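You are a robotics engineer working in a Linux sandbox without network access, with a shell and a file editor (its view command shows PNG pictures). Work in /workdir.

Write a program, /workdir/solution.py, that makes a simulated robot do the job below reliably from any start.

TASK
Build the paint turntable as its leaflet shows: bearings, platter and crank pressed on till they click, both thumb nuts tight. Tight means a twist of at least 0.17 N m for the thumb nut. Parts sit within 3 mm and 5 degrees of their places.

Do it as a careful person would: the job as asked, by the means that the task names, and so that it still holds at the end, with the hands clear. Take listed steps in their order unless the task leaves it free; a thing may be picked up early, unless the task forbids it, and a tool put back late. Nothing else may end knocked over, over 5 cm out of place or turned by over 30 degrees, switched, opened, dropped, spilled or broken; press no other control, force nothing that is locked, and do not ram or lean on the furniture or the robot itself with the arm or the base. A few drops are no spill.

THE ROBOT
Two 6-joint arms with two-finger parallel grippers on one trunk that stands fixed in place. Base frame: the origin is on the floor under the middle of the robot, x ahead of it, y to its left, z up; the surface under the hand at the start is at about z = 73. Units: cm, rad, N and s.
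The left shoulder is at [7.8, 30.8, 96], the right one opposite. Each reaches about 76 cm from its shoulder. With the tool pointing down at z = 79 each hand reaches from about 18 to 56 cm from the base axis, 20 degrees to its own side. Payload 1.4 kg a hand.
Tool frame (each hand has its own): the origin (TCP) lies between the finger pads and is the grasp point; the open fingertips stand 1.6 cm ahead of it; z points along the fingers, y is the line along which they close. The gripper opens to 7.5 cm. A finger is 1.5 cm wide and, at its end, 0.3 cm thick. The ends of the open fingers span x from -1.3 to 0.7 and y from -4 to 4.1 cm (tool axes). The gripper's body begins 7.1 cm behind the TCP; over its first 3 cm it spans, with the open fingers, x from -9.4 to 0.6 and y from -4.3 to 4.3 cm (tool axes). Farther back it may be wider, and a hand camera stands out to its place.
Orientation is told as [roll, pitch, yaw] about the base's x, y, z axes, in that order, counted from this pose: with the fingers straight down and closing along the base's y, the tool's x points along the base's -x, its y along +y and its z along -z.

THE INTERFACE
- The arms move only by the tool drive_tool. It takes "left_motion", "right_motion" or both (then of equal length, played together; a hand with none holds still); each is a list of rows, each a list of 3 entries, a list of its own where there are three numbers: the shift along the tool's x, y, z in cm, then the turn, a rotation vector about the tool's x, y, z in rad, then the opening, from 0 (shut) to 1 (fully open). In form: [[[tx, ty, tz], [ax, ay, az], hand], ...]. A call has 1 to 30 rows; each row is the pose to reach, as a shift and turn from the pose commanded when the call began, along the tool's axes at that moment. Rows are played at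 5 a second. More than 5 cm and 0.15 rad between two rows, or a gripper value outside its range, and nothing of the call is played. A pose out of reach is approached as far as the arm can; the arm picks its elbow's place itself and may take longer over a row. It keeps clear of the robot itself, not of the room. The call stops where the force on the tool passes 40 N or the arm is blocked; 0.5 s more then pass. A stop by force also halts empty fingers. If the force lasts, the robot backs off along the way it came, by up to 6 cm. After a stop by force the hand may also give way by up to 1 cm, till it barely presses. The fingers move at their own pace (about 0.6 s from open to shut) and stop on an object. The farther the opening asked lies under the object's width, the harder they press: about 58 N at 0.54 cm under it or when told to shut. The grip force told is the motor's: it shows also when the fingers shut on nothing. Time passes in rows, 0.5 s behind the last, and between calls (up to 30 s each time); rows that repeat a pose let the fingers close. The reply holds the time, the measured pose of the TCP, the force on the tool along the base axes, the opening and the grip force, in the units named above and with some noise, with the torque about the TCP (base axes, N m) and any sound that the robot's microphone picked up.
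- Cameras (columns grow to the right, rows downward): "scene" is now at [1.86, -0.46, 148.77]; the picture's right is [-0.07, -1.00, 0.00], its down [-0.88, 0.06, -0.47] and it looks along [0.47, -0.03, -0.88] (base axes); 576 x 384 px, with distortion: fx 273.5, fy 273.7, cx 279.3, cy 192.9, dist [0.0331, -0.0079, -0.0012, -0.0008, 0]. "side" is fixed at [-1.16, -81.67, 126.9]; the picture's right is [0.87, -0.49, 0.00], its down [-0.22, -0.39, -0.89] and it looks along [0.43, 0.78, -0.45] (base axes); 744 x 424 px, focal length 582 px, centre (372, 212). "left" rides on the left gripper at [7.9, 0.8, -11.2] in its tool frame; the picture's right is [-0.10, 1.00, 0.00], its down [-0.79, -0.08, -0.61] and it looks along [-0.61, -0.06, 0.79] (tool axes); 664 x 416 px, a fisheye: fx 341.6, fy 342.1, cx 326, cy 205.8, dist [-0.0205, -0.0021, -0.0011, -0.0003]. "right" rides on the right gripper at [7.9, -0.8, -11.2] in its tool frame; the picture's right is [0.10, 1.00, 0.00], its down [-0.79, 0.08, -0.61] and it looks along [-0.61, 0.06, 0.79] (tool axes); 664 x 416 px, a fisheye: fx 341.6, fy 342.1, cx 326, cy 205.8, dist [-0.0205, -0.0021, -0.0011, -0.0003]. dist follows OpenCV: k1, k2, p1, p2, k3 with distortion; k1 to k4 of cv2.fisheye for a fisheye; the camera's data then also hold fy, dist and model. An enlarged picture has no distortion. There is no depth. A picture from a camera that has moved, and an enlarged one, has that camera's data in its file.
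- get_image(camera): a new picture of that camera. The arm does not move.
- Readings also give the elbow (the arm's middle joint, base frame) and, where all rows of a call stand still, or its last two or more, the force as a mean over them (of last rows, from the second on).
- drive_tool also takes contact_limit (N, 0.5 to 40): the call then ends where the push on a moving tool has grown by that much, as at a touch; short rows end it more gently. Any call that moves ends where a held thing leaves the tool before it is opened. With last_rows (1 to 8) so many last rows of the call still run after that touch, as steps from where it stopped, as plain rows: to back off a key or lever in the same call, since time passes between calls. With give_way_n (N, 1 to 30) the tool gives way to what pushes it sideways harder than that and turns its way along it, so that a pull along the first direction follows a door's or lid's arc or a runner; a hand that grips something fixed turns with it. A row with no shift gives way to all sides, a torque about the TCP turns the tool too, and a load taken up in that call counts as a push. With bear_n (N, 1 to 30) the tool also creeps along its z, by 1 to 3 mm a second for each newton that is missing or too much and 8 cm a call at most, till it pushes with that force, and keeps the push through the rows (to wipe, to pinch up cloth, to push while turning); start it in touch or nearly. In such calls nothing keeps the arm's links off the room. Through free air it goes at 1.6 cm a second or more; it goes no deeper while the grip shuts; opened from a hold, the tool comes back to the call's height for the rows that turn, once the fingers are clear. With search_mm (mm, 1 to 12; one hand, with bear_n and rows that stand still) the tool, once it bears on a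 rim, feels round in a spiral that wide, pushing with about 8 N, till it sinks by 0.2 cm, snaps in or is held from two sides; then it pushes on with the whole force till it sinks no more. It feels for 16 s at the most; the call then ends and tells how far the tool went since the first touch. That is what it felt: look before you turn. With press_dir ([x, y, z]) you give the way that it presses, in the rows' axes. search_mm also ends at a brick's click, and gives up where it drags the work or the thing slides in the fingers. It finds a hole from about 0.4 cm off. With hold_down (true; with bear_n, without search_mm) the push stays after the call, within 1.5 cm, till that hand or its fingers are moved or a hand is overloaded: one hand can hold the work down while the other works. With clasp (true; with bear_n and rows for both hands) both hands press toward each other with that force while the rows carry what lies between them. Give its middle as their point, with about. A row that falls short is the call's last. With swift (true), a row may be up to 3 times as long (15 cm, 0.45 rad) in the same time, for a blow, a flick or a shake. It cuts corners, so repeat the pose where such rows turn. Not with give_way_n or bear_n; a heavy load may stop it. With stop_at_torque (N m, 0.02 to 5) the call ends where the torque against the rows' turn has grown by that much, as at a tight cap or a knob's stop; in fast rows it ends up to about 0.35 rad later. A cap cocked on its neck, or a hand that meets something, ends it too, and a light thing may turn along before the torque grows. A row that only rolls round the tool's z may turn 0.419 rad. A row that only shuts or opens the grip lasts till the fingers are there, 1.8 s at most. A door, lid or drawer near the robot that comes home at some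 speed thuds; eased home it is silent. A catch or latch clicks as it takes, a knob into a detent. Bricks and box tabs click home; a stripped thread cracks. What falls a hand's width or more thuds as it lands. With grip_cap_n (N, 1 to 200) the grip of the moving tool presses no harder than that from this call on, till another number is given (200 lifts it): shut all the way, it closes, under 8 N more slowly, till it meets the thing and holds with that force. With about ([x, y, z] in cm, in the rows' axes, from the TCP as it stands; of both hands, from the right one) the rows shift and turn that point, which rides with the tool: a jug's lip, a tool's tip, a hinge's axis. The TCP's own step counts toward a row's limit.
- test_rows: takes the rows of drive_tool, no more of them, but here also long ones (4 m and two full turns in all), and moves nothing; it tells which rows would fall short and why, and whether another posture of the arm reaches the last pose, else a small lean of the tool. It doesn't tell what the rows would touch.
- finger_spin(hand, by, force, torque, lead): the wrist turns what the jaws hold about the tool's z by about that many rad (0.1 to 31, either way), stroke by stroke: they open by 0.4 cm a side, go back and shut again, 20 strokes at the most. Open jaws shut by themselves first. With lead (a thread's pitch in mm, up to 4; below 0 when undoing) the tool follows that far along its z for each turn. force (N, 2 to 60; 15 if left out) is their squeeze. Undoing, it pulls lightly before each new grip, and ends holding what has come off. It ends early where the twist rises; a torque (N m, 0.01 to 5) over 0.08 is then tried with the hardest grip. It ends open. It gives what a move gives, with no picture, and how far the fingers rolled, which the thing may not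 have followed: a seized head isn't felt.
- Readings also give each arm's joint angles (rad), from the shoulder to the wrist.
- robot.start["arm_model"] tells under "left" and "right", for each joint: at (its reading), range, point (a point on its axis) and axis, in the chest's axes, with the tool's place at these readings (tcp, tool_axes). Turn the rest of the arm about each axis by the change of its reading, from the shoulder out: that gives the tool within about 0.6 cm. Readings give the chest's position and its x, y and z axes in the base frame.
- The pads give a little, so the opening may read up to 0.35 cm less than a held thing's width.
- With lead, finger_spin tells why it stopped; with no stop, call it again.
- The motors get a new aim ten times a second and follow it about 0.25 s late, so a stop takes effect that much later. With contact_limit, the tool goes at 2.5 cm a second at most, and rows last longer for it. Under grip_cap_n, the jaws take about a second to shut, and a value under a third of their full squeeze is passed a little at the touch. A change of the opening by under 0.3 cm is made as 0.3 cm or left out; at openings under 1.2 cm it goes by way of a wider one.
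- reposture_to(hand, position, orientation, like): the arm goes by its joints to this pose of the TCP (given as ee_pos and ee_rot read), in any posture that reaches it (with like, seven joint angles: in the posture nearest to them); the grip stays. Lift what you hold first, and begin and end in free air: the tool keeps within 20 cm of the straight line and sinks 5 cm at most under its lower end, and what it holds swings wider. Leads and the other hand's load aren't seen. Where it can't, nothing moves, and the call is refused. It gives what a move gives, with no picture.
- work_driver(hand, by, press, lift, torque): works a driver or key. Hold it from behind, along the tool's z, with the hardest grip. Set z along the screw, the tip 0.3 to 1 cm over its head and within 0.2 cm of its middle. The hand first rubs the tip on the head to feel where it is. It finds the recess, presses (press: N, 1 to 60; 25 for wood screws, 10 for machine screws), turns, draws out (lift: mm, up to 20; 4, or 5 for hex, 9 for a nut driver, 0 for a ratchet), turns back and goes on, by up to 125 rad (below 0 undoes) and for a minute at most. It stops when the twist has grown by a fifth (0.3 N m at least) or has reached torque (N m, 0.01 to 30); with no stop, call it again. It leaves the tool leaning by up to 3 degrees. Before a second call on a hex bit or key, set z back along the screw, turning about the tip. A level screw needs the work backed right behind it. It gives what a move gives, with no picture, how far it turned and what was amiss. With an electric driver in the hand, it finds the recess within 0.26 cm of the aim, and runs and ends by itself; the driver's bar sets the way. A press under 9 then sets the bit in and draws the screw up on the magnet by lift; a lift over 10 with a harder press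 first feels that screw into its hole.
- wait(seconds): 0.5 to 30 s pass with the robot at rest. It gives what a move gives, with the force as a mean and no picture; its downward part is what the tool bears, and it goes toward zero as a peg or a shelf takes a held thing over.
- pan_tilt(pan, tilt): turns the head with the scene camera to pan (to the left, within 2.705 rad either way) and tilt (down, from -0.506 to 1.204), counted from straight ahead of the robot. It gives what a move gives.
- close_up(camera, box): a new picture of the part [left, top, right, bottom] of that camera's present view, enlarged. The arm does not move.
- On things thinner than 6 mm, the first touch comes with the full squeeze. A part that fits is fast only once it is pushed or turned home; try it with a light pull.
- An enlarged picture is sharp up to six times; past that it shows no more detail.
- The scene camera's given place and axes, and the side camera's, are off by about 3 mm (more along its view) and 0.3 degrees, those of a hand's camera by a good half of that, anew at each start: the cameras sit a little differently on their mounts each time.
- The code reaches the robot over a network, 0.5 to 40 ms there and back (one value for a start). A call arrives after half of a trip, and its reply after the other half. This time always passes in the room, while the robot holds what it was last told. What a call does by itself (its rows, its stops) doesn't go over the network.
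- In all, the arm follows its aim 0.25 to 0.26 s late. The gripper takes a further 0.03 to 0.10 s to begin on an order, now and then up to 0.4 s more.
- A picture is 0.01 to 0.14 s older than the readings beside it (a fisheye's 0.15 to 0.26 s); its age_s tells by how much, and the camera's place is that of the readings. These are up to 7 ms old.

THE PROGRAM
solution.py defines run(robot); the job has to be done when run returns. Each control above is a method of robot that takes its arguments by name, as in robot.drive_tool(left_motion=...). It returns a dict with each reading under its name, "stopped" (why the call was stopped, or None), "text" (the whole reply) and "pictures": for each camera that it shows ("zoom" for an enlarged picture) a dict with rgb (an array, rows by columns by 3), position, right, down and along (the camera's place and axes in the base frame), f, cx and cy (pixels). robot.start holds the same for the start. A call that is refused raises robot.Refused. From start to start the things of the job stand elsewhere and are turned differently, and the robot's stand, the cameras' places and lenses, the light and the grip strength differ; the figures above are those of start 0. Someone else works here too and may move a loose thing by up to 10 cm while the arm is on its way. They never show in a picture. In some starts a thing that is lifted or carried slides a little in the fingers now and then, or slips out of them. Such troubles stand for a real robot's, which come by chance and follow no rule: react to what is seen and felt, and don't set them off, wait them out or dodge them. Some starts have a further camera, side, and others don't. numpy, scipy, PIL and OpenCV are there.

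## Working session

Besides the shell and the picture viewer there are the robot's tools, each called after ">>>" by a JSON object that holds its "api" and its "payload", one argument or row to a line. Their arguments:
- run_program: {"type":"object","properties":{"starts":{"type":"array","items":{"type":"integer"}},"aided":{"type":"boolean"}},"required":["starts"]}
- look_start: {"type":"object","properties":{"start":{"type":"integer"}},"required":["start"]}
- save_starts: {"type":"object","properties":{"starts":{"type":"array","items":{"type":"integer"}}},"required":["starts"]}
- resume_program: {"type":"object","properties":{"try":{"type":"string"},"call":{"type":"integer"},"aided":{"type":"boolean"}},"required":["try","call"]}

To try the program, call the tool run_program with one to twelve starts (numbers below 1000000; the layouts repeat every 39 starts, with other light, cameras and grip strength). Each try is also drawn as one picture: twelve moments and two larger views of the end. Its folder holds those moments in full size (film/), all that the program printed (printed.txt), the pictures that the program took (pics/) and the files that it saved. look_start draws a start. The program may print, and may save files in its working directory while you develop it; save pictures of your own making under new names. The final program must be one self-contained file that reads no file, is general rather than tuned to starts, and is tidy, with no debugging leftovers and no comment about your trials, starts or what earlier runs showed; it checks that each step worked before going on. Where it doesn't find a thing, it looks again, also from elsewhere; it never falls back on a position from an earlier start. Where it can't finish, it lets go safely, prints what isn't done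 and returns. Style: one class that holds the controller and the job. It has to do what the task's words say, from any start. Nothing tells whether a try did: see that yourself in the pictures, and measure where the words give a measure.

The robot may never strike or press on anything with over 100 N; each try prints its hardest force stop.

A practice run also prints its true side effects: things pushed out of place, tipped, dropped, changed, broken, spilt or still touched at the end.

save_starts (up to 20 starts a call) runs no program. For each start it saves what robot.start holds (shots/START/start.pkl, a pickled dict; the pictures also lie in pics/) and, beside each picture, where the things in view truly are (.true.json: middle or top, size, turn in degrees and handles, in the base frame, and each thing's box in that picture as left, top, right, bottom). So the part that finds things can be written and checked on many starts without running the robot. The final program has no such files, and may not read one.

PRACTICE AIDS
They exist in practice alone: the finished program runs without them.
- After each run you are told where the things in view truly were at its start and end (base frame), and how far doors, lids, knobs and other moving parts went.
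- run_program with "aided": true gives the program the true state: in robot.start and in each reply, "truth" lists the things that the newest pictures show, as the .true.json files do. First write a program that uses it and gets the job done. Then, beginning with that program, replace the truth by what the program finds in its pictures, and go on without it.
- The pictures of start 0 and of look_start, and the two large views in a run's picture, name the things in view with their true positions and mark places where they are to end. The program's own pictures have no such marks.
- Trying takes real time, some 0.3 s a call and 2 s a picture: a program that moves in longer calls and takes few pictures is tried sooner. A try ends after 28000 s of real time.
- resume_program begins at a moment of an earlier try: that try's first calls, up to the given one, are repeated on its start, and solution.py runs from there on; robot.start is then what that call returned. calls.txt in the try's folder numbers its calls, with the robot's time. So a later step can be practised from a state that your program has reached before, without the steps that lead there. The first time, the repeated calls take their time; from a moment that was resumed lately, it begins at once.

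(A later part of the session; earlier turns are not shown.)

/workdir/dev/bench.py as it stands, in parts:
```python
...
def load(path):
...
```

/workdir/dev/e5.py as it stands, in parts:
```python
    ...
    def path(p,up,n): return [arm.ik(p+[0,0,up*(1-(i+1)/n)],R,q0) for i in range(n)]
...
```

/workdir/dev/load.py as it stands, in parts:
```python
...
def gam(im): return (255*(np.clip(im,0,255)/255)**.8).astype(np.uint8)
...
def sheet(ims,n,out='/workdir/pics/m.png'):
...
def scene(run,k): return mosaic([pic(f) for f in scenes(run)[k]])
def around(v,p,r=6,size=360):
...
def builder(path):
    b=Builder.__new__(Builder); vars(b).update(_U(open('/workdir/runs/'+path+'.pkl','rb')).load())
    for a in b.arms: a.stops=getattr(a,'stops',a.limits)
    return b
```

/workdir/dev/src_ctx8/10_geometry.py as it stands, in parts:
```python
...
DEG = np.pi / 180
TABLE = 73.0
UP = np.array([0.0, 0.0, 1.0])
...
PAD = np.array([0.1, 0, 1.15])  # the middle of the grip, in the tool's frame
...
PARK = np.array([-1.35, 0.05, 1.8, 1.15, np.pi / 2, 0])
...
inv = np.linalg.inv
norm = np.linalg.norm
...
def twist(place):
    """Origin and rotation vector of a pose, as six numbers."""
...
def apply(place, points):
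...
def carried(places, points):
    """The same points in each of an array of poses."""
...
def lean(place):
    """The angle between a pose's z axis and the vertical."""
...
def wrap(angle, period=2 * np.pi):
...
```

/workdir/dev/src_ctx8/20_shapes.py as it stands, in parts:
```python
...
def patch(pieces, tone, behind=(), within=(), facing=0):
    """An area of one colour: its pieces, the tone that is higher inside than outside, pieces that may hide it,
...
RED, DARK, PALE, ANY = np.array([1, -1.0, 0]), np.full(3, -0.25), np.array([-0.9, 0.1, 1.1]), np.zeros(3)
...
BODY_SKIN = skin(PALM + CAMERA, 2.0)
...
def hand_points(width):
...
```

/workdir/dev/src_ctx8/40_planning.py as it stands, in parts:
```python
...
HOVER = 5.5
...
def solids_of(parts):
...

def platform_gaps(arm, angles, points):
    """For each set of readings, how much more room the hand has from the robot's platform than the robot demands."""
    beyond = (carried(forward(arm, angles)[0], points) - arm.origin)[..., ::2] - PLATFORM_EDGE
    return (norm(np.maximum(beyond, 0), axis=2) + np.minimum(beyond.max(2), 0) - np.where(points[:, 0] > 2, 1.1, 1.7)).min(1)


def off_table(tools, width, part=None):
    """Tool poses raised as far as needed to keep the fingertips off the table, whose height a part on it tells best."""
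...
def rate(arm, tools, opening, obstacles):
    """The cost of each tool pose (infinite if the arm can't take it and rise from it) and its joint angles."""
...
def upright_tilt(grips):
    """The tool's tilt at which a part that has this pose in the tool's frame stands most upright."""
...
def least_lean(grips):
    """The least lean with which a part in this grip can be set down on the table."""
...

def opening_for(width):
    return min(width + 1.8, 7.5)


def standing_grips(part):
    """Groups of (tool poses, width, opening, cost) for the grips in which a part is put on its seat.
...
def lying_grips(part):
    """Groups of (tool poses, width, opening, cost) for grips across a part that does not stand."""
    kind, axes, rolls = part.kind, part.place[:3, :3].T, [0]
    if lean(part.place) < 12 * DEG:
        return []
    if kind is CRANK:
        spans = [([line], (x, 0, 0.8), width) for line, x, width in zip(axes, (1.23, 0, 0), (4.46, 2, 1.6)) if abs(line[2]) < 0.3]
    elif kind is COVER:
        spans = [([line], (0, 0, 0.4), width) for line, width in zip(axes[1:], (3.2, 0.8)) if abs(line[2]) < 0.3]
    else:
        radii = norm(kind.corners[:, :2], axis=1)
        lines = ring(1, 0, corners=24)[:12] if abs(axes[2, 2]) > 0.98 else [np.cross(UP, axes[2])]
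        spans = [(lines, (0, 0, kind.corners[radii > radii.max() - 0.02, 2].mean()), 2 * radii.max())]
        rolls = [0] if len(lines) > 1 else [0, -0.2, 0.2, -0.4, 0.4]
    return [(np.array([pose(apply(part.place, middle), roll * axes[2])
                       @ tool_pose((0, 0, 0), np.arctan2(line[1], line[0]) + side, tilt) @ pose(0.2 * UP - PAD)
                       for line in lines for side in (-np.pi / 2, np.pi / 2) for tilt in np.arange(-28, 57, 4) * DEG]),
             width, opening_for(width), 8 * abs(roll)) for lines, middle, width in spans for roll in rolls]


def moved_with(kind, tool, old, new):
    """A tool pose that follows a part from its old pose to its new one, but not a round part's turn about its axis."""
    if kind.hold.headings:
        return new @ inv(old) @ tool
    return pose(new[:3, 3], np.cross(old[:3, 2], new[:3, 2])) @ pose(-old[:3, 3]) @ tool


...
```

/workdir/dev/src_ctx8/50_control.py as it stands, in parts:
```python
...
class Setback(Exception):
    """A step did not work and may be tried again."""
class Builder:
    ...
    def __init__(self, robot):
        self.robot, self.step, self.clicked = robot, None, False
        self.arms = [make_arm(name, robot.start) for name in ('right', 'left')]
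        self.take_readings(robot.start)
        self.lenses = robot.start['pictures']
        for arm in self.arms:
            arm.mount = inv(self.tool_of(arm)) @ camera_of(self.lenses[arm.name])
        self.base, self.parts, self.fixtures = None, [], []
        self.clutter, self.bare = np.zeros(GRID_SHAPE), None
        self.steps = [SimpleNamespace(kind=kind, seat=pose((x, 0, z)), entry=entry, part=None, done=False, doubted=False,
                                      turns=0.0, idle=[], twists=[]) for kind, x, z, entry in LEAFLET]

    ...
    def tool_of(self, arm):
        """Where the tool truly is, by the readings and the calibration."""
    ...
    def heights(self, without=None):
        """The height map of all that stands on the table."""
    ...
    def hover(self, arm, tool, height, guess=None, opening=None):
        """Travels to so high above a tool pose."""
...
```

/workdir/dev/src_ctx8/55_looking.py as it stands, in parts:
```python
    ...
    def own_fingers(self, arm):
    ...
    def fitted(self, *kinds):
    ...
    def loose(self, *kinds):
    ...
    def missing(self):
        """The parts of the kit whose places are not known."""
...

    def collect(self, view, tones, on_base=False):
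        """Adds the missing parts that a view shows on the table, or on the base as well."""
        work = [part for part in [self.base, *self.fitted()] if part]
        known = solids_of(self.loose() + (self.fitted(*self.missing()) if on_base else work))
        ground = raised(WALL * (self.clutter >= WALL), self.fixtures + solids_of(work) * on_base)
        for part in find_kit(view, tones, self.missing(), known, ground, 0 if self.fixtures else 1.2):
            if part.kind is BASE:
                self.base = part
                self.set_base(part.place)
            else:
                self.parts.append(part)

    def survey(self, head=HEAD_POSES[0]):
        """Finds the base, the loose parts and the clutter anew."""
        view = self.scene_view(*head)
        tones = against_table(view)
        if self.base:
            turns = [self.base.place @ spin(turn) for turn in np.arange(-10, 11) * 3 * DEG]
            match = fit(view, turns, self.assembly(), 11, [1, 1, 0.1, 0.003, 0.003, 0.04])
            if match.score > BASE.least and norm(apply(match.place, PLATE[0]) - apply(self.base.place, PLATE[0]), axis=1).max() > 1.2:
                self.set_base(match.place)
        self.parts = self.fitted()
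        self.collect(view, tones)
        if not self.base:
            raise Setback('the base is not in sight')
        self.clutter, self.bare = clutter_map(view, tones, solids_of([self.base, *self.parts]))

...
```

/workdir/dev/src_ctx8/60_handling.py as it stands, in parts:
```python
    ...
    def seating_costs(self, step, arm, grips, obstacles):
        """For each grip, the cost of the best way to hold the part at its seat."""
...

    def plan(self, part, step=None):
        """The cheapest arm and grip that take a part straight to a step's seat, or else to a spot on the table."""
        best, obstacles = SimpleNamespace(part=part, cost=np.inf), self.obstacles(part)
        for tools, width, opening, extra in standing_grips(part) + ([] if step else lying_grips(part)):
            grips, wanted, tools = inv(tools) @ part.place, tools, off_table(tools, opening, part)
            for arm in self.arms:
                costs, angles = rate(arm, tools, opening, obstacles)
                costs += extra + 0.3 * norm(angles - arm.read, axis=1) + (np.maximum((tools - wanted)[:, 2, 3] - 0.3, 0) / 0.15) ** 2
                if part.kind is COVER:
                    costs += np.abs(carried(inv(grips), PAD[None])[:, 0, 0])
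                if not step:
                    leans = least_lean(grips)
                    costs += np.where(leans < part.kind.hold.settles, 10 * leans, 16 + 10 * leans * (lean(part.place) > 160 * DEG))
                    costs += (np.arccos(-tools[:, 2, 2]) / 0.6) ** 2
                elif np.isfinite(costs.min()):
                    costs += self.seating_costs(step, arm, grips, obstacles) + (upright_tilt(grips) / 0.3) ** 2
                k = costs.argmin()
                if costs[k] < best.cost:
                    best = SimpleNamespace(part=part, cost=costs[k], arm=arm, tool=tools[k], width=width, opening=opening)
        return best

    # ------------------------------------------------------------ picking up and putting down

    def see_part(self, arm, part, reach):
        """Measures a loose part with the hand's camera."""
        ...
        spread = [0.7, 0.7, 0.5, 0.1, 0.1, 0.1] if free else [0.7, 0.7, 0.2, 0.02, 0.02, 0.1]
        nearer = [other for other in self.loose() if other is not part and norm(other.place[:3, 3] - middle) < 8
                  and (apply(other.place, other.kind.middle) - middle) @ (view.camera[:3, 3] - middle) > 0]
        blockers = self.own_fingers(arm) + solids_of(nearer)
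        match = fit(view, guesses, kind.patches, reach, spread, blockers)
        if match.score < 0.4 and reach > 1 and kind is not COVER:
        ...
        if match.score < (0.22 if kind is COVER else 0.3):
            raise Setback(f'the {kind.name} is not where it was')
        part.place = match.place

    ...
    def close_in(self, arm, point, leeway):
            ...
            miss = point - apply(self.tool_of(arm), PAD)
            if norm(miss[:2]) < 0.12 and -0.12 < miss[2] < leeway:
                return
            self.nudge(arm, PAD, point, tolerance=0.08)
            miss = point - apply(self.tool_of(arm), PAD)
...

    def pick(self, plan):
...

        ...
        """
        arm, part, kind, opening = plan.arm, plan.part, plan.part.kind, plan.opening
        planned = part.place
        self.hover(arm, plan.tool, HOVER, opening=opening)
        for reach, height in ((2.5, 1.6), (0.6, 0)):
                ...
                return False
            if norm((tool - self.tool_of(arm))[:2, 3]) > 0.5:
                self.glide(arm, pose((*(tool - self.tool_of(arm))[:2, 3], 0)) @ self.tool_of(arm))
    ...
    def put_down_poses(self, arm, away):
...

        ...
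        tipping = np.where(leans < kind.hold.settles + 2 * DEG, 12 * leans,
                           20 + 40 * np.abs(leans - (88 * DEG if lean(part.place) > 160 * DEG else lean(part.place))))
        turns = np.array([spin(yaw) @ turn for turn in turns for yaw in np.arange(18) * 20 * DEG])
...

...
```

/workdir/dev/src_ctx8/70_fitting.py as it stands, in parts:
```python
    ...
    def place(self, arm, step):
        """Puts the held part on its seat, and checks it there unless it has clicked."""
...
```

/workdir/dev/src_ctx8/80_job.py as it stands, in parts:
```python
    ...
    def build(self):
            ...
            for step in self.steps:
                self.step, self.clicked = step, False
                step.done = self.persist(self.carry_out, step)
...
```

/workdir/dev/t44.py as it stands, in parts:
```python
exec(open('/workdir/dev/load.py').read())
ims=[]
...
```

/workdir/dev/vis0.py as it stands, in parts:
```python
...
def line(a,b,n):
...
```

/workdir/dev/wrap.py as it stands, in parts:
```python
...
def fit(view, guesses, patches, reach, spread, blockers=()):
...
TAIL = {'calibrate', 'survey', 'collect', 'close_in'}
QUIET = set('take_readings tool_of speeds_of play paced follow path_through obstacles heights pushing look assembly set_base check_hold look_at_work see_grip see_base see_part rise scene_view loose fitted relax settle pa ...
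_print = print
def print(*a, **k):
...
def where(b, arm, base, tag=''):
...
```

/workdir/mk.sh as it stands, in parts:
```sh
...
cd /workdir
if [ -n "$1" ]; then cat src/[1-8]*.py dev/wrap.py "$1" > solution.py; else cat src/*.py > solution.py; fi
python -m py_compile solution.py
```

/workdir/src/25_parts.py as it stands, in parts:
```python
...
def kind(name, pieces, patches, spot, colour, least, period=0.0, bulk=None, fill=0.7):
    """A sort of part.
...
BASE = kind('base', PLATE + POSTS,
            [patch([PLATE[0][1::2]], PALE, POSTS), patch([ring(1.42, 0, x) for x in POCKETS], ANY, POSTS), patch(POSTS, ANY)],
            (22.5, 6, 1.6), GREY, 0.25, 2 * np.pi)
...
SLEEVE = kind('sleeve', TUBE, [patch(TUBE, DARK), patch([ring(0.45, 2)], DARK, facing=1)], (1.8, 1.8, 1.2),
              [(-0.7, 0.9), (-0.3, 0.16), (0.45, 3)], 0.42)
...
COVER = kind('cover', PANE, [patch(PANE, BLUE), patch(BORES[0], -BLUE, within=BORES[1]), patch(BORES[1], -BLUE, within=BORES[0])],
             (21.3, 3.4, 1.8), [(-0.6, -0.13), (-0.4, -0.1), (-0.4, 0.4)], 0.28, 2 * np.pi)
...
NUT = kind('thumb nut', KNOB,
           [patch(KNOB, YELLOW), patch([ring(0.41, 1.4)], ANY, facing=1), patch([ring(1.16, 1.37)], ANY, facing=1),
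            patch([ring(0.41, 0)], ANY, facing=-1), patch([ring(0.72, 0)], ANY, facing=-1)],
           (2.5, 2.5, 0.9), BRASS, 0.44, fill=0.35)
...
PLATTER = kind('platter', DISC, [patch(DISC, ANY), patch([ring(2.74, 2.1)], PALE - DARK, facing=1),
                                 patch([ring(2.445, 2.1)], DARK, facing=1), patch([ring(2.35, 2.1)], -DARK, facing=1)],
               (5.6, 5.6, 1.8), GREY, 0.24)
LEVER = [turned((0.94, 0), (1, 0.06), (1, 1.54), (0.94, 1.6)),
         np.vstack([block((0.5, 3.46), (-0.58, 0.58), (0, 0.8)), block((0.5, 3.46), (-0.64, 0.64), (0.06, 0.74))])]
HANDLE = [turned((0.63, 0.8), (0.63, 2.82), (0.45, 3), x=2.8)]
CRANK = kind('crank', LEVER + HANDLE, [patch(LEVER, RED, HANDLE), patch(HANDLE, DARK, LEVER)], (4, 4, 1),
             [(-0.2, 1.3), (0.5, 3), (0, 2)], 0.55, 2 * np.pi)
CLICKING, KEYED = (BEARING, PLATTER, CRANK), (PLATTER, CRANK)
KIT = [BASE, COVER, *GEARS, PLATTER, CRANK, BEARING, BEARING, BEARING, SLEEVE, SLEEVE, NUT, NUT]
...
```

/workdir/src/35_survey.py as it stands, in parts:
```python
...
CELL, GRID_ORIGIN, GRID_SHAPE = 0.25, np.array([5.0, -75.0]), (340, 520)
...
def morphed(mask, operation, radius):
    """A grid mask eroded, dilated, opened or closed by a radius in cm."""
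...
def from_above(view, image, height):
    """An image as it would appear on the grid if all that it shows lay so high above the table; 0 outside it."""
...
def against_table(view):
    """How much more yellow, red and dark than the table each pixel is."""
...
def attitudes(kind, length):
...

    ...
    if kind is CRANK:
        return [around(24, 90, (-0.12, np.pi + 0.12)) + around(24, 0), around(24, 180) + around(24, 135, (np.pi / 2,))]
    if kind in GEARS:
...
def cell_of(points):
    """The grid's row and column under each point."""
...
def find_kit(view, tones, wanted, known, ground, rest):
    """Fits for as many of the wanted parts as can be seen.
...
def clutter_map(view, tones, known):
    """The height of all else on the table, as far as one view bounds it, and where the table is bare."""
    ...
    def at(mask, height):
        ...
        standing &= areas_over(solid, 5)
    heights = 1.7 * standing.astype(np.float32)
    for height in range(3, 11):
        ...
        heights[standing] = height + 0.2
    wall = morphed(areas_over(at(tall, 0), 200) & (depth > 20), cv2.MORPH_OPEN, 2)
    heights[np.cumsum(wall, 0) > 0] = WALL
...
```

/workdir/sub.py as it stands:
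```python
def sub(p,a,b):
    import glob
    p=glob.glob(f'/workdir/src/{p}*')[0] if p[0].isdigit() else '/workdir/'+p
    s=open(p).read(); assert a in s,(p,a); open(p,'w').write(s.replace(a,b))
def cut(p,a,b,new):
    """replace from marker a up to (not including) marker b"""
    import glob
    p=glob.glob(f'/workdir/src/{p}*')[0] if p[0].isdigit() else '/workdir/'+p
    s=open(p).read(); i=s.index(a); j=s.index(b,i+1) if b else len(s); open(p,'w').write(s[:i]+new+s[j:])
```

View /workdir/pics/m.png

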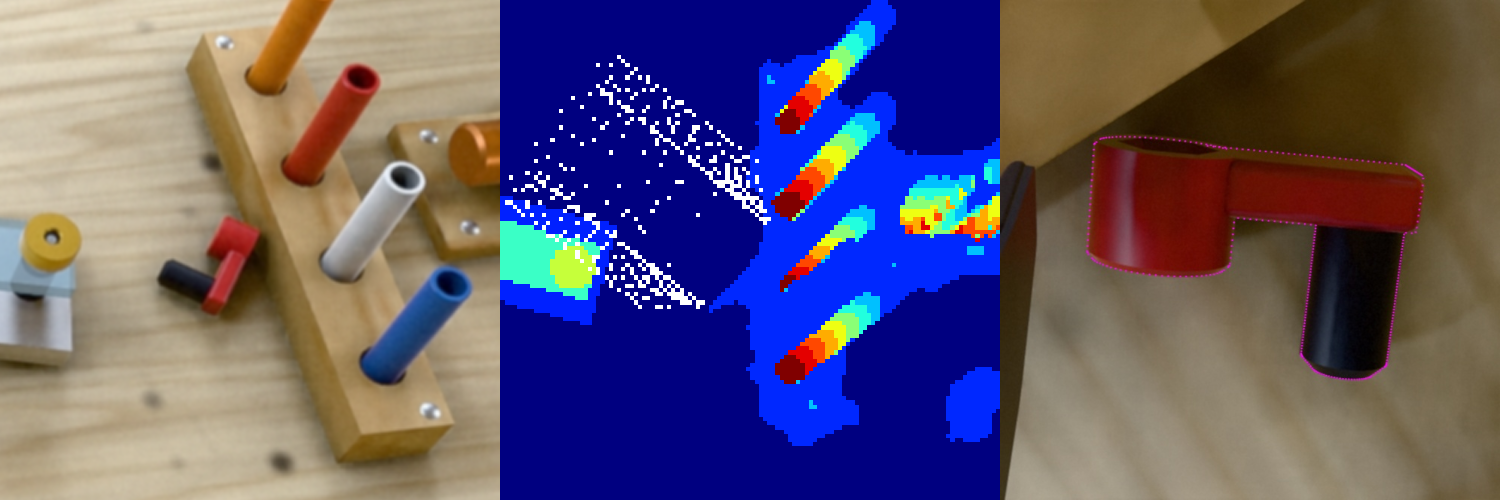

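```bash
cd /workdir && python - <<'EOF'
from sub import *
# crank attitudes, socket
sub('35',"around(24, 180) + around(24, 135, (np.pi / 2,))]","around(24, 157, (np.pi / 2,))]")
sub('25',"""CRANK = kind('crank', LEVER + HANDLE, [patch(LEVER, RED, HANDLE), patch(HANDLE, DARK, LEVER)], (4, 4, 1),
             [(-0.2, 1.3), (0.5, 3), (0, 2)], 0.55, 2 * np.pi)""",
"""CRANK = kind('crank', LEVER + HANDLE, [patch(LEVER, RED, HANDLE), patch(HANDLE, DARK, LEVER)],
             (4, 4, 1), [(-0.2, 1.3), (0.5, 3), (0, 2)], 0.52, 2 * np.pi)""")
# the rack that holds tall things is higher
sub('35',"""    wall = morphed(""","""    heights[morphed(heights > 7, cv2.MORPH_DILATE, 4.5) & (heights > 0) & (heights < 3)] = 3
    wall = morphed(""")
sub('40',"""def platform_gaps(""","""def out_of_sight(obstacles, point, eyes):
    \"\"\"For each of the eyes, whether something on the table hides a point from it.\"\"\"
    rays = point + np.linspace(0.12, 0.8, 24)[:, None, None] * (eyes - point)
    return (obstacles[(*cell_of(rays), 0)] > rays[..., 2] - TABLE).any(0)


def in_front(thing, point, eye):
    \"\"\"Whether a thing lies on the eye's side of a point.\"\"\"
    corners = thing.kind.corners
    nearest = np.clip(apply(inv(thing.place), point), corners.min(0), corners.max(0))
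    return (apply(thing.place, 0.95 * nearest + 0.05 * thing.kind.middle) - point) @ (eye - point) > 0


def platform_gaps(""")
sub('40',"""        spans = [([line], (x, 0, 0.8), width) for line, x, width in zip(axes, (1.23, 0, 0), (4.46, 2, 1.6)) if abs(line[2]) < 0.3]
""","""        spans = [([axes[axis]], middle, width) for axis, middle, width in CRANK_SPANS if abs(axes[axis, 2]) < 0.3]
""")
sub('25',"""CLICKING, KEYED""","""CRANK_SPANS = [(0, (1.23, 0, 0.8), 4.46), (1, (0, 0, 0.8), 2), (2, (0, 0, 0.8), 1.6), (2, (2.8, 0, 1.5), 3)]  # axis, middle, width
CLICKING, KEYED""")
cut('60',"    def plan(self, part, step=None):","    # ------------------------------------------------------------ picking up",'''    def grip_costs(self, arm, part, tools, opening, obstacles):
        """What it costs to take a part in each of these tool poses: room, a view of it, and grips that have failed."""
        costs, angles = rate(arm, tools, opening, obstacles)
        middle, eyes = apply(part.place, part.kind.middle), (tools @ arm.mount)[:, :3, 3]
        costs += 0.3 * norm(angles - arm.read, axis=1)
        costs += 6 * out_of_sight(obstacles, middle, eyes + 1.6 * UP) + 20 * out_of_sight(obstacles, middle, eyes + HOVER * UP)
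        for earlier in self.tried:
            if earlier.part.kind is part.kind and earlier.arm is arm:
                costs += 10 * np.exp(-(((tools - earlier.tool) / [0.8, 0.8, 0.8, 2.5]) ** 2).sum((1, 2)))
        return costs

    def plan(self, part, step=None):
        """The cheapest arm and grip that take a part straight to a step's seat, or else to a spot on the table."""
        best, obstacles = SimpleNamespace(part=part, cost=np.inf), self.obstacles(part)
        groups = standing_grips(part) + ([] if step else lying_grips(part))
        groups += [(tools, width, width + 0.9, extra + 9) for tools, width, opening, extra in groups if opening < width + 2]
        for tools, width, opening, extra in groups:
            grips, wanted, tools = inv(tools) @ part.place, tools, off_table(tools, opening, part)
            extra = extra + (np.maximum((tools - wanted)[:, 2, 3] - 0.3, 0) / 0.15) ** 2
            if part.kind is COVER:
                extra += np.abs(carried(inv(grips), PAD[None])[:, 0, 0])
            if step:
                extra += (upright_tilt(grips) / 0.3) ** 2
            else:
                leans = least_lean(grips)
                extra += np.where(leans < part.kind.hold.settles, 10 * leans, 16 + 10 * leans * upside_down(part))
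                extra += (np.arccos(-tools[:, 2, 2]) / 0.6) ** 2
            for arm in self.arms:
                if extra.min() > best.cost:
                    break
                costs = extra + self.grip_costs(arm, part, tools, opening, obstacles)
                if step and costs.min() < best.cost:
                    costs += self.seating_costs(step, arm, grips, obstacles)
                k = costs.argmin()
                if costs[k] < best.cost:
                    best = SimpleNamespace(part=part, cost=costs[k], arm=arm, tool=tools[k], width=width, opening=opening)
        return best

''')
sub('40',"""def opening_for(""","""def upside_down(part):
    return lean(part.place) > 150 * DEG


def opening_for(""")
sub('60',"(88 * DEG if lean(part.place) > 160 * DEG else lean(part.place))","(88 * DEG if upside_down(part) else lean(part.place))")
cut('60',"        nearer = [other","        match = fit(view, guesses, kind.patches, reach, spread, blockers)","""        nearer = [other for other in [self.base, *self.parts] if other is not part and in_front(other, middle, view.camera[:3, 3])]
        blockers = self.own_fingers(arm) + solids_of(nearer)
""")
sub('60',"""            raise Setback(f'the {kind.name} is not where it was')
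        part.place""","""            self.absent.append(part)
            raise Setback(f'the {kind.name} is not where it was')
        part.place""")
sub('60',"""            if norm(miss[:2]) < 0.12 and -0.12 < miss[2] < leeway:
                return
""","""            if miss[2] < -1:
                raise Setback("something is in the fingers' way")
            if norm(miss[:2]) < 0.12 and -0.12 < miss[2] < leeway:
                return
""")
cut('60',"        planned = part.place\n","            if norm((tool - self.tool_of(arm))[:2, 3]) > 0.5:","""        planned, obstacles = part.place, self.obstacles(part)
        self.tried.append(plan)
        self.hover(arm, plan.tool, HOVER, opening=opening)
        for reach, height in ((2.5, 1.6), (0.6, 0)):
            eye = (self.tool_of(arm) @ arm.mount)[None, :3, 3]
            if height or not out_of_sight(obstacles, apply(part.place, kind.middle), eye)[0]:
                self.see_part(arm, part, reach)
            tool = off_table(moved_with(kind, plan.tool, planned, part.place), opening, part)[0]
            change = inv(planned) @ part.place
            if height and ((norm(twist(change)[3:]) if kind.hold.headings else lean(change)) > 14 * DEG
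                           or rate(arm, tool[None], opening, obstacles)[0][0] > plan.cost + 25):
                return False
""")
sub('50',"""        self.base, self.parts, self.fixtures = None, [], []
""","""        self.base, self.parts, self.fixtures = None, [], []
        self.tried, self.absent = [], []  # in the present step: the grips tried, and the parts not found where they seemed to be
""")
sub('80',"self.step, self.clicked = step, False","self.step, self.clicked, self.tried, self.absent = step, False, [], []")
sub('55',"""    def collect(self, view, tones, on_base=False):
        \"\"\"Adds the missing parts that a view shows on the table, or on the base as well.\"\"\"""","""    def collect(self, view, tones, on_base=False, decoys=()):
        \"\"\"Adds the missing parts that a view shows on the table, or on the base as well; decoys are passed over.\"\"\"""")
sub('55',"known = solids_of(self.loose() + (self.fitted(*self.missing()) if on_base else work))","known = solids_of([*decoys, *self.loose(), *(self.fitted(*self.missing()) if on_base else work)])")
sub('55',"""        self.collect(view, tones)
        if not self.base:""","""        self.collect(view, tones, decoys=[part for k, part in enumerate(self.absent)
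                                          if sum(norm((part.place - other.place)[:2, 3]) < 1 for other in self.absent[:k]) > 1])
        if not self.base:""")
sub('dev/load.py',"    return b\n","    b.tried=getattr(b,'tried',[]); b.absent=[]\n    return b\n")
sub('dev/wrap.py',"seating_costs plan","seating_costs grip_costs plan")
EOF
cat > dev/t39.py <<'EOF'
exec(open('/workdir/dev/load.py').read())
ims=[]
for run,ck in (('039_start14','ck1023'),('039_start37',sorted(os.path.basename(f)[:-4] for f in glob.glob('/workdir/runs/039_start37/ck*'))[-1])):
    b=builder(run+'/'+ck); c=b.loose(CRANK)[0]
    v=scene(run,0); b.clutter,_=clutter_map(v,against_table(v),solids_of(find_kit(v,against_table(v),KIT,[],np.zeros(GRID_SHAPE),1.2)))
    h=b.heights(c); im=cv2.applyColorMap(np.clip(h*25,0,255).astype(np.uint8),cv2.COLORMAP_JET)[...,::-1].copy()
    for k in range(3):
        t0=time.time(); p=b.plan(c); print(run,p.arm.name,round(p.cost,1),p.width,p.opening,p.tool[:3,3],np.arccos(-p.tool[2,2])/DEG,least_lean(inv(p.tool)@c.place)/DEG,time.time()-t0); b.tried.append(p)
        i2=im.copy()
        for q in apply(p.tool,hand_points(p.opening)):
            if q[2]<80: r,cc=cell_of(q); i2[r,cc]=255
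        for q in apply(c.place,CRANK.corners): r,cc=cell_of(q); i2[r,cc]=(255,0,0)
        r,cc=cell_of(c.place[:3,3]); ims.append(cv2.resize(i2[r-50:r+50,cc-50:cc+50][::-1,::-1],(400,400),interpolation=0))
sheet(ims,3)
EOF
python dev/t39.py
```

```text
039_start14 right 66.8 4.46 6.26 [ 43.09 -38.97  74.91] 24.000000000000004 25.668290860490618 0.09917688369750977
039_start14 right 76.8 4.46 6.26 [ 43.09 -38.97  74.91] 24.000000000000004 25.668290860490618 0.0998237133026123
039_start14 right 84.9 3 4.8 [ 41.5  -37.44  74.75] 48.00000000000002 90.51532287337915 0.10068058967590332
039_start37 right 22.6 3 4.8 [ 66.44 -11.45  74.75] 48.00000000000002 89.88186480598296 0.06869387626647949
039_start37 right 29.7 1.6 3.4000000000000004 [68.48 -9.49 74.69] 51.99999999999999 89.88301871088917 0.08477067947387695
039_start37 right 35.3 3 4.8 [ 66.44 -11.45  74.75] 48.00000000000002 89.88186480598296 0.08556604385375977
```

View /workdir/pics/m.png

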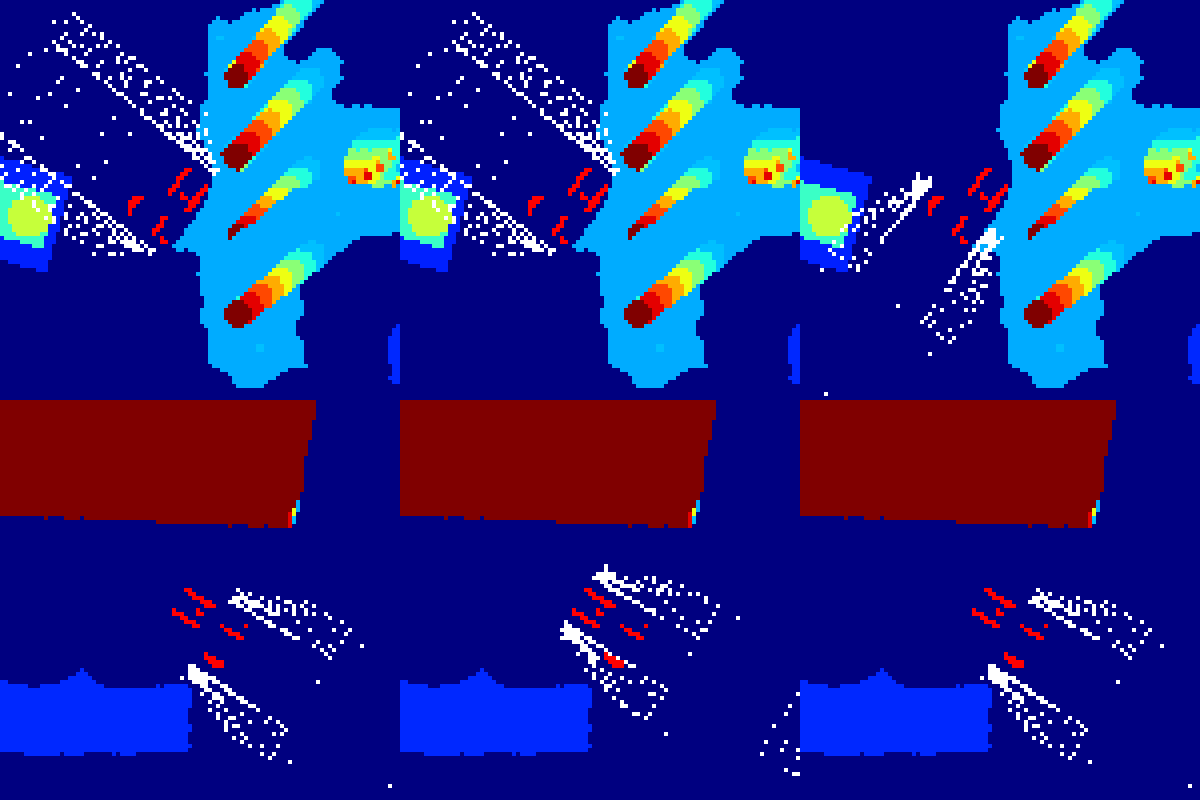

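```bash
cd /workdir && cat dev/t20.py && cat > dev/t46.py <<'EOF'
exec(open('/workdir/dev/load.py').read())
for r in sorted(glob.glob('/workdir/runs/03[5689]_*'))[int(sys.argv[1])::2]:
    run=os.path.basename(r); cks=sorted(glob.glob(r+'/ck*'))
    if not cks: continue
    b=builder(run+'/'+os.path.basename(cks[0])[:-4])
    v=scene(run,0); t=against_table(v); F=find_kit(v,t,KIT,[],np.zeros(GRID_SHAPE),1.2)
    b.clutter,b.bare=clutter_map(v,t,solids_of(F)); b.parts=[f for f in F if f.kind is not BASE]; b.tried=[]
    for a in b.arms: a.read=PARK.copy(); a.held=None
    o=run+':'
    for kind in (SLEEVE,COVER,NUT,PLATTER,CRANK):
        first=[i for i,s in enumerate(b.steps) if s.kind is kind][0]
        for p in b.loose(kind):
            b.fixtures=[]; now=b.plan(p).cost
            keep=b.parts; b.parts=[q for q in keep if q is p or q.kind in [s.kind for s in b.steps[first:]]]
            b.fixtures=[(b.base.place@s.seat,s.kind.bulk) for s in b.steps[:first]]; later=b.plan(p).cost; b.parts=keep
            if later>18: o+=f' {kind.name} {now:.0f}->{later:.0f}'
    print(o,flush=True)
EOF
python dev/t46.py 0 > /tmp/a & python dev/t46.py 1 > /tmp/b; wait; cat /tmp/a /tmp/b
```

```text
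# offline planning of the whole job on a layout
exec(open('/workdir/dev/load.py').read())
class R:
    def __init__(s, st): s.start = st
for s in map(int, sys.argv[1:]):
    st = pickle.load(open(f'/workdir/shots/{s}/start.pkl', 'rb')); st.setdefault('text', '')
    b = Builder(R(st)); f = f'/workdir/dev/sv{s}.pkl'; t0 = time.time()
    if not os.path.exists(f):
        v = mosaic([dec(p) for p in rec_of(s)['tiles']]); b.scene_view = lambda *a: v; b.survey()
        pickle.dump(([(KIT.index(p.kind), p.place) for p in [b.base] + b.parts], b.clutter, b.bare), open(f, 'wb'))
    P, b.clutter, b.bare = pickle.load(open(f, 'rb')); P = [SimpleNamespace(kind=KIT[k], place=p, seat=None) for k, p in P]; b.base, b.parts = P[0], P[1:]
    for a in b.arms: a.read = PARK.copy()
    o = f'{s}:'
    for step in b.steps:
        o += ' ' + step.kind.name[:2]
        if not b.loose(step.kind): o += '-'; continue
        for k in range(3):
            plan = min((b.plan(p, step) for p in b.loose(step.kind)), key=lambda p: p.cost)
            if np.isfinite(plan.cost): o += f'{plan.arm.name[0].upper()}{plan.cost:.0f}' 
            if plan.cost < 30: break
            pl = min((b.plan(p) for p in b.loose(step.kind)), key=lambda p: p.cost)
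            if np.isinf(pl.cost): o += '[UNREACH]'; break
            a = pl.arm; a.held, a.span, a.grip = pl.part, pl.width, squared(step.kind, inv(pl.tool) @ pl.part.place, apply(inv(pl.part.place) @ pl.tool, PAD)); a.read = solve_joints(a, pl.tool)[0][0]
            try: t = b.plan_put_down(a, step)
            except Setback: o += '[NOROOM]'; a.held = None; break
            p = t @ a.grip; a.held = None; a.read = PARK.copy()
            o += f'[{a.name[0]}{pl.cost:.0f} w{pl.width:.1f} l{lean(p)/DEG:.0f}]'; pl.part.place = p if lean(p) > step.kind.hold.settles + .09 else pose((*p[:2, 3], TABLE)) @ spin(heading(inv(swung(p)) @ p))
        if step.kind is COVER: b.fixtures.append((plan.part.place, COVER_REST))
        plan.part.seat = step.seat; step.part = plan.part; b.set_base(b.base.place)
        if step.kind is NUT:
            try: q = b.plan_strokes(step); o += f'/{q.arm.name[0]}{q.cost:.0f}n{len(q.holds)}t{np.arccos(-q.holds[0][2,2])/DEG:.0f}'
            except Setback: o += '/NOSTROKE'
    print(o, f'{time.time()-t0:.0f}s', flush=True)
035_start12:
036_start0:
036_start2:
036_start26:
036_start5:
038_start21:
038_start3:
038_start37: crank 22->22
039_start0:
039_start16:
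039_start34:
035_start7:
036_start21:
036_start4:
038_start1:
038_start26:
038_start35:
038_start5:
039_start10: crank 18->18
039_start14: crank 61->67
039_start3:
039_start37: crank 23->23
```

```bash
cd /workdir && cat > dev/t47.py <<'EOF'
exec(open('/workdir/dev/load.py').read())
v=scene('039_start14',0); t=against_table(v); F=find_kit(v,t,KIT,[],np.zeros(GRID_SHAPE),1.2); c=[f for f in F if f.kind is CRANK][0]
yellow, red, dark = np.moveaxis(cv2.GaussianBlur(t, (0, 0), 1.5), 2, 0)
r,cc=cell_of(c.place[:3,3]); S=lambda im: cv2.resize(np.ascontiguousarray(im[r-45:r+45,cc-45:cc+45][::-1,::-1]),(400,400),interpolation=0)
J=lambda a,k: cv2.applyColorMap(np.clip(a*k,0,255).astype(np.uint8),cv2.COLORMAP_JET)[...,::-1]
h,bare=clutter_map(v,t,solids_of(F))
sheet([S(gam(from_above(v,v.image,0))),S(J(from_above(v,yellow+2*red,0),300)),S(J(from_above(v,dark,0),200)),S(J(h,25)),S(J(bare,200)),S(gam(from_above(v,v.image,3)))],3)
EOF
python dev/t47.py
```

```text
(no output)
```

View /workdir/pics/m.png

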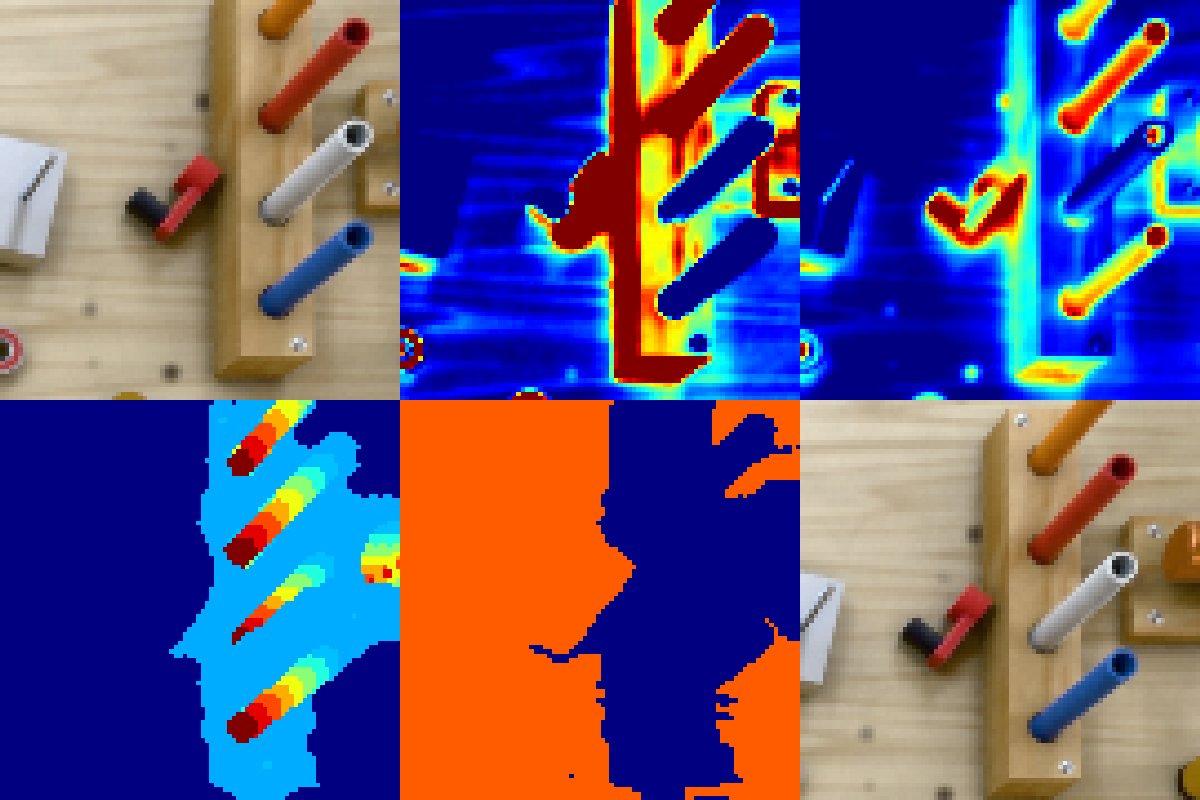

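```bash
cd /workdir && python - <<'EOF'
from sub import *
sub('35',"""    heights = 1.7 * standing""","""    shaded = morphed(at(~others, 0), cv2.MORPH_DILATE, 1.5)
    standing &= ~shaded | morphed(standing, cv2.MORPH_OPEN, 1.25) | ~morphed(morphed(standing, cv2.MORPH_OPEN, 2), cv2.MORPH_DILATE, 2.5)
    heights = 1.7 * standing""")
EOF
python dev/t39.py
```

```text
039_start14 right 66.8 4.46 6.26 [ 43.09 -38.97  74.91] 24.000000000000004 25.668290860490618 0.11583685874938965
039_start14 right 76.8 4.46 6.26 [ 43.09 -38.97  74.91] 24.000000000000004 25.668290860490618 0.11186003684997559
039_start14 right 77.0 3 4.8 [ 41.54 -37.47  74.8 ] 44.00000000000001 90.62470534557593 0.11917996406555176
039_start37 right 22.6 3 4.8 [ 66.44 -11.45  74.75] 48.00000000000002 89.88186480598296 0.08301949501037598
039_start37 right 29.7 1.6 3.4000000000000004 [68.48 -9.49 74.69] 51.99999999999999 89.88301871088917 0.09569549560546875
039_start37 right 35.3 3 4.8 [ 66.44 -11.45  74.75] 48.00000000000002 89.88186480598296 0.1012721061706543
```

View /workdir/pics/m.png

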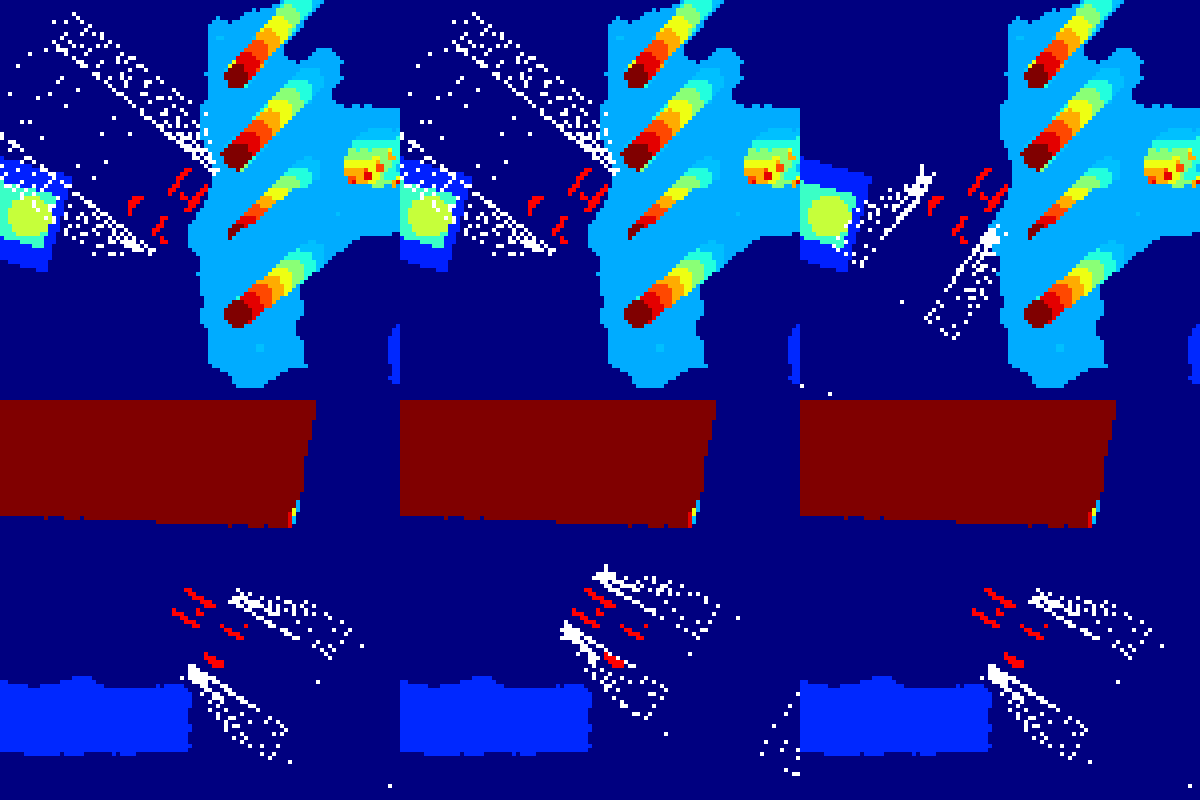

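```bash
cd /workdir && python - <<'EOF'
from sub import *
cut('35',"    shaded = morphed","    heights = 1.7 * standing","")
cut('25',"CRANK_SPANS =","CLICKING, KEYED","""# The crank can be gripped along these of its axes, at these middles and with these widths.
CRANK_SPANS = [(0, (1.23, 0, 0.8), 4.46), (1, (0, 0, 0.8), 2), (2, (0, 0, 0.8), 1.6), (2, (2.8, 0, 1.5), 3), (0, (2.8, 0, 2.3), 1.26)]
""")
sub('40',"""def moved_with(""","""def runs_into(part, tools, opening):
    \"\"\"For each tool pose, whether the open fingers would run into the part that they are to take.\"\"\"
    points = carried(inv(part.place) @ tools, hand_points(opening)[:-len(BODY_SKIN)])
    faces = [ConvexHull(piece).equations for piece in part.kind.bulk]
    return np.any([((points @ each[:, :3].T + each[:, 3]).max(2) < 0.15).any(1) for each in faces], 0)


def moved_with(""")
sub('60',"""            if step:
                extra += (upright""","""            if part.kind is CRANK and extra.min() < best.cost:
                extra += 60 * runs_into(part, tools, opening)
            if step:
                extra += (upright""")
sub('60',"costs += 10 * np.exp(-(((tools","costs += 14 * np.exp(-(((tools")
EOF
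python dev/t39.py
```

```text
039_start14 right 17.2 1.26 3.06 [ 42.36 -37.39  74.94] 20.00000000000001 69.66791964226877 0.45287108421325684
039_start14 right 28.8 1.26 3.06 [ 42.56 -37.13  74.82] 0.0 49.66802349686975 0.42125391960144043
039_start14 right 40.6 1.26 3.06 [ 42.36 -37.39  74.94] 20.00000000000001 69.66791964226877 0.4250912666320801
039_start37 right 20.7 1.26 2.16 [ 65.55 -10.16  74.75] 48.00000000000002 17.88121828764314 0.418499231338501
039_start37 right 22.6 3 4.8 [ 66.44 -11.45  74.75] 48.00000000000002 89.88186480598296 0.40497326850891113
039_start37 right 30.8 1.6 3.4000000000000004 [68.48 -9.49 74.69] 51.99999999999999 89.88301871088917 0.41587209701538086
```

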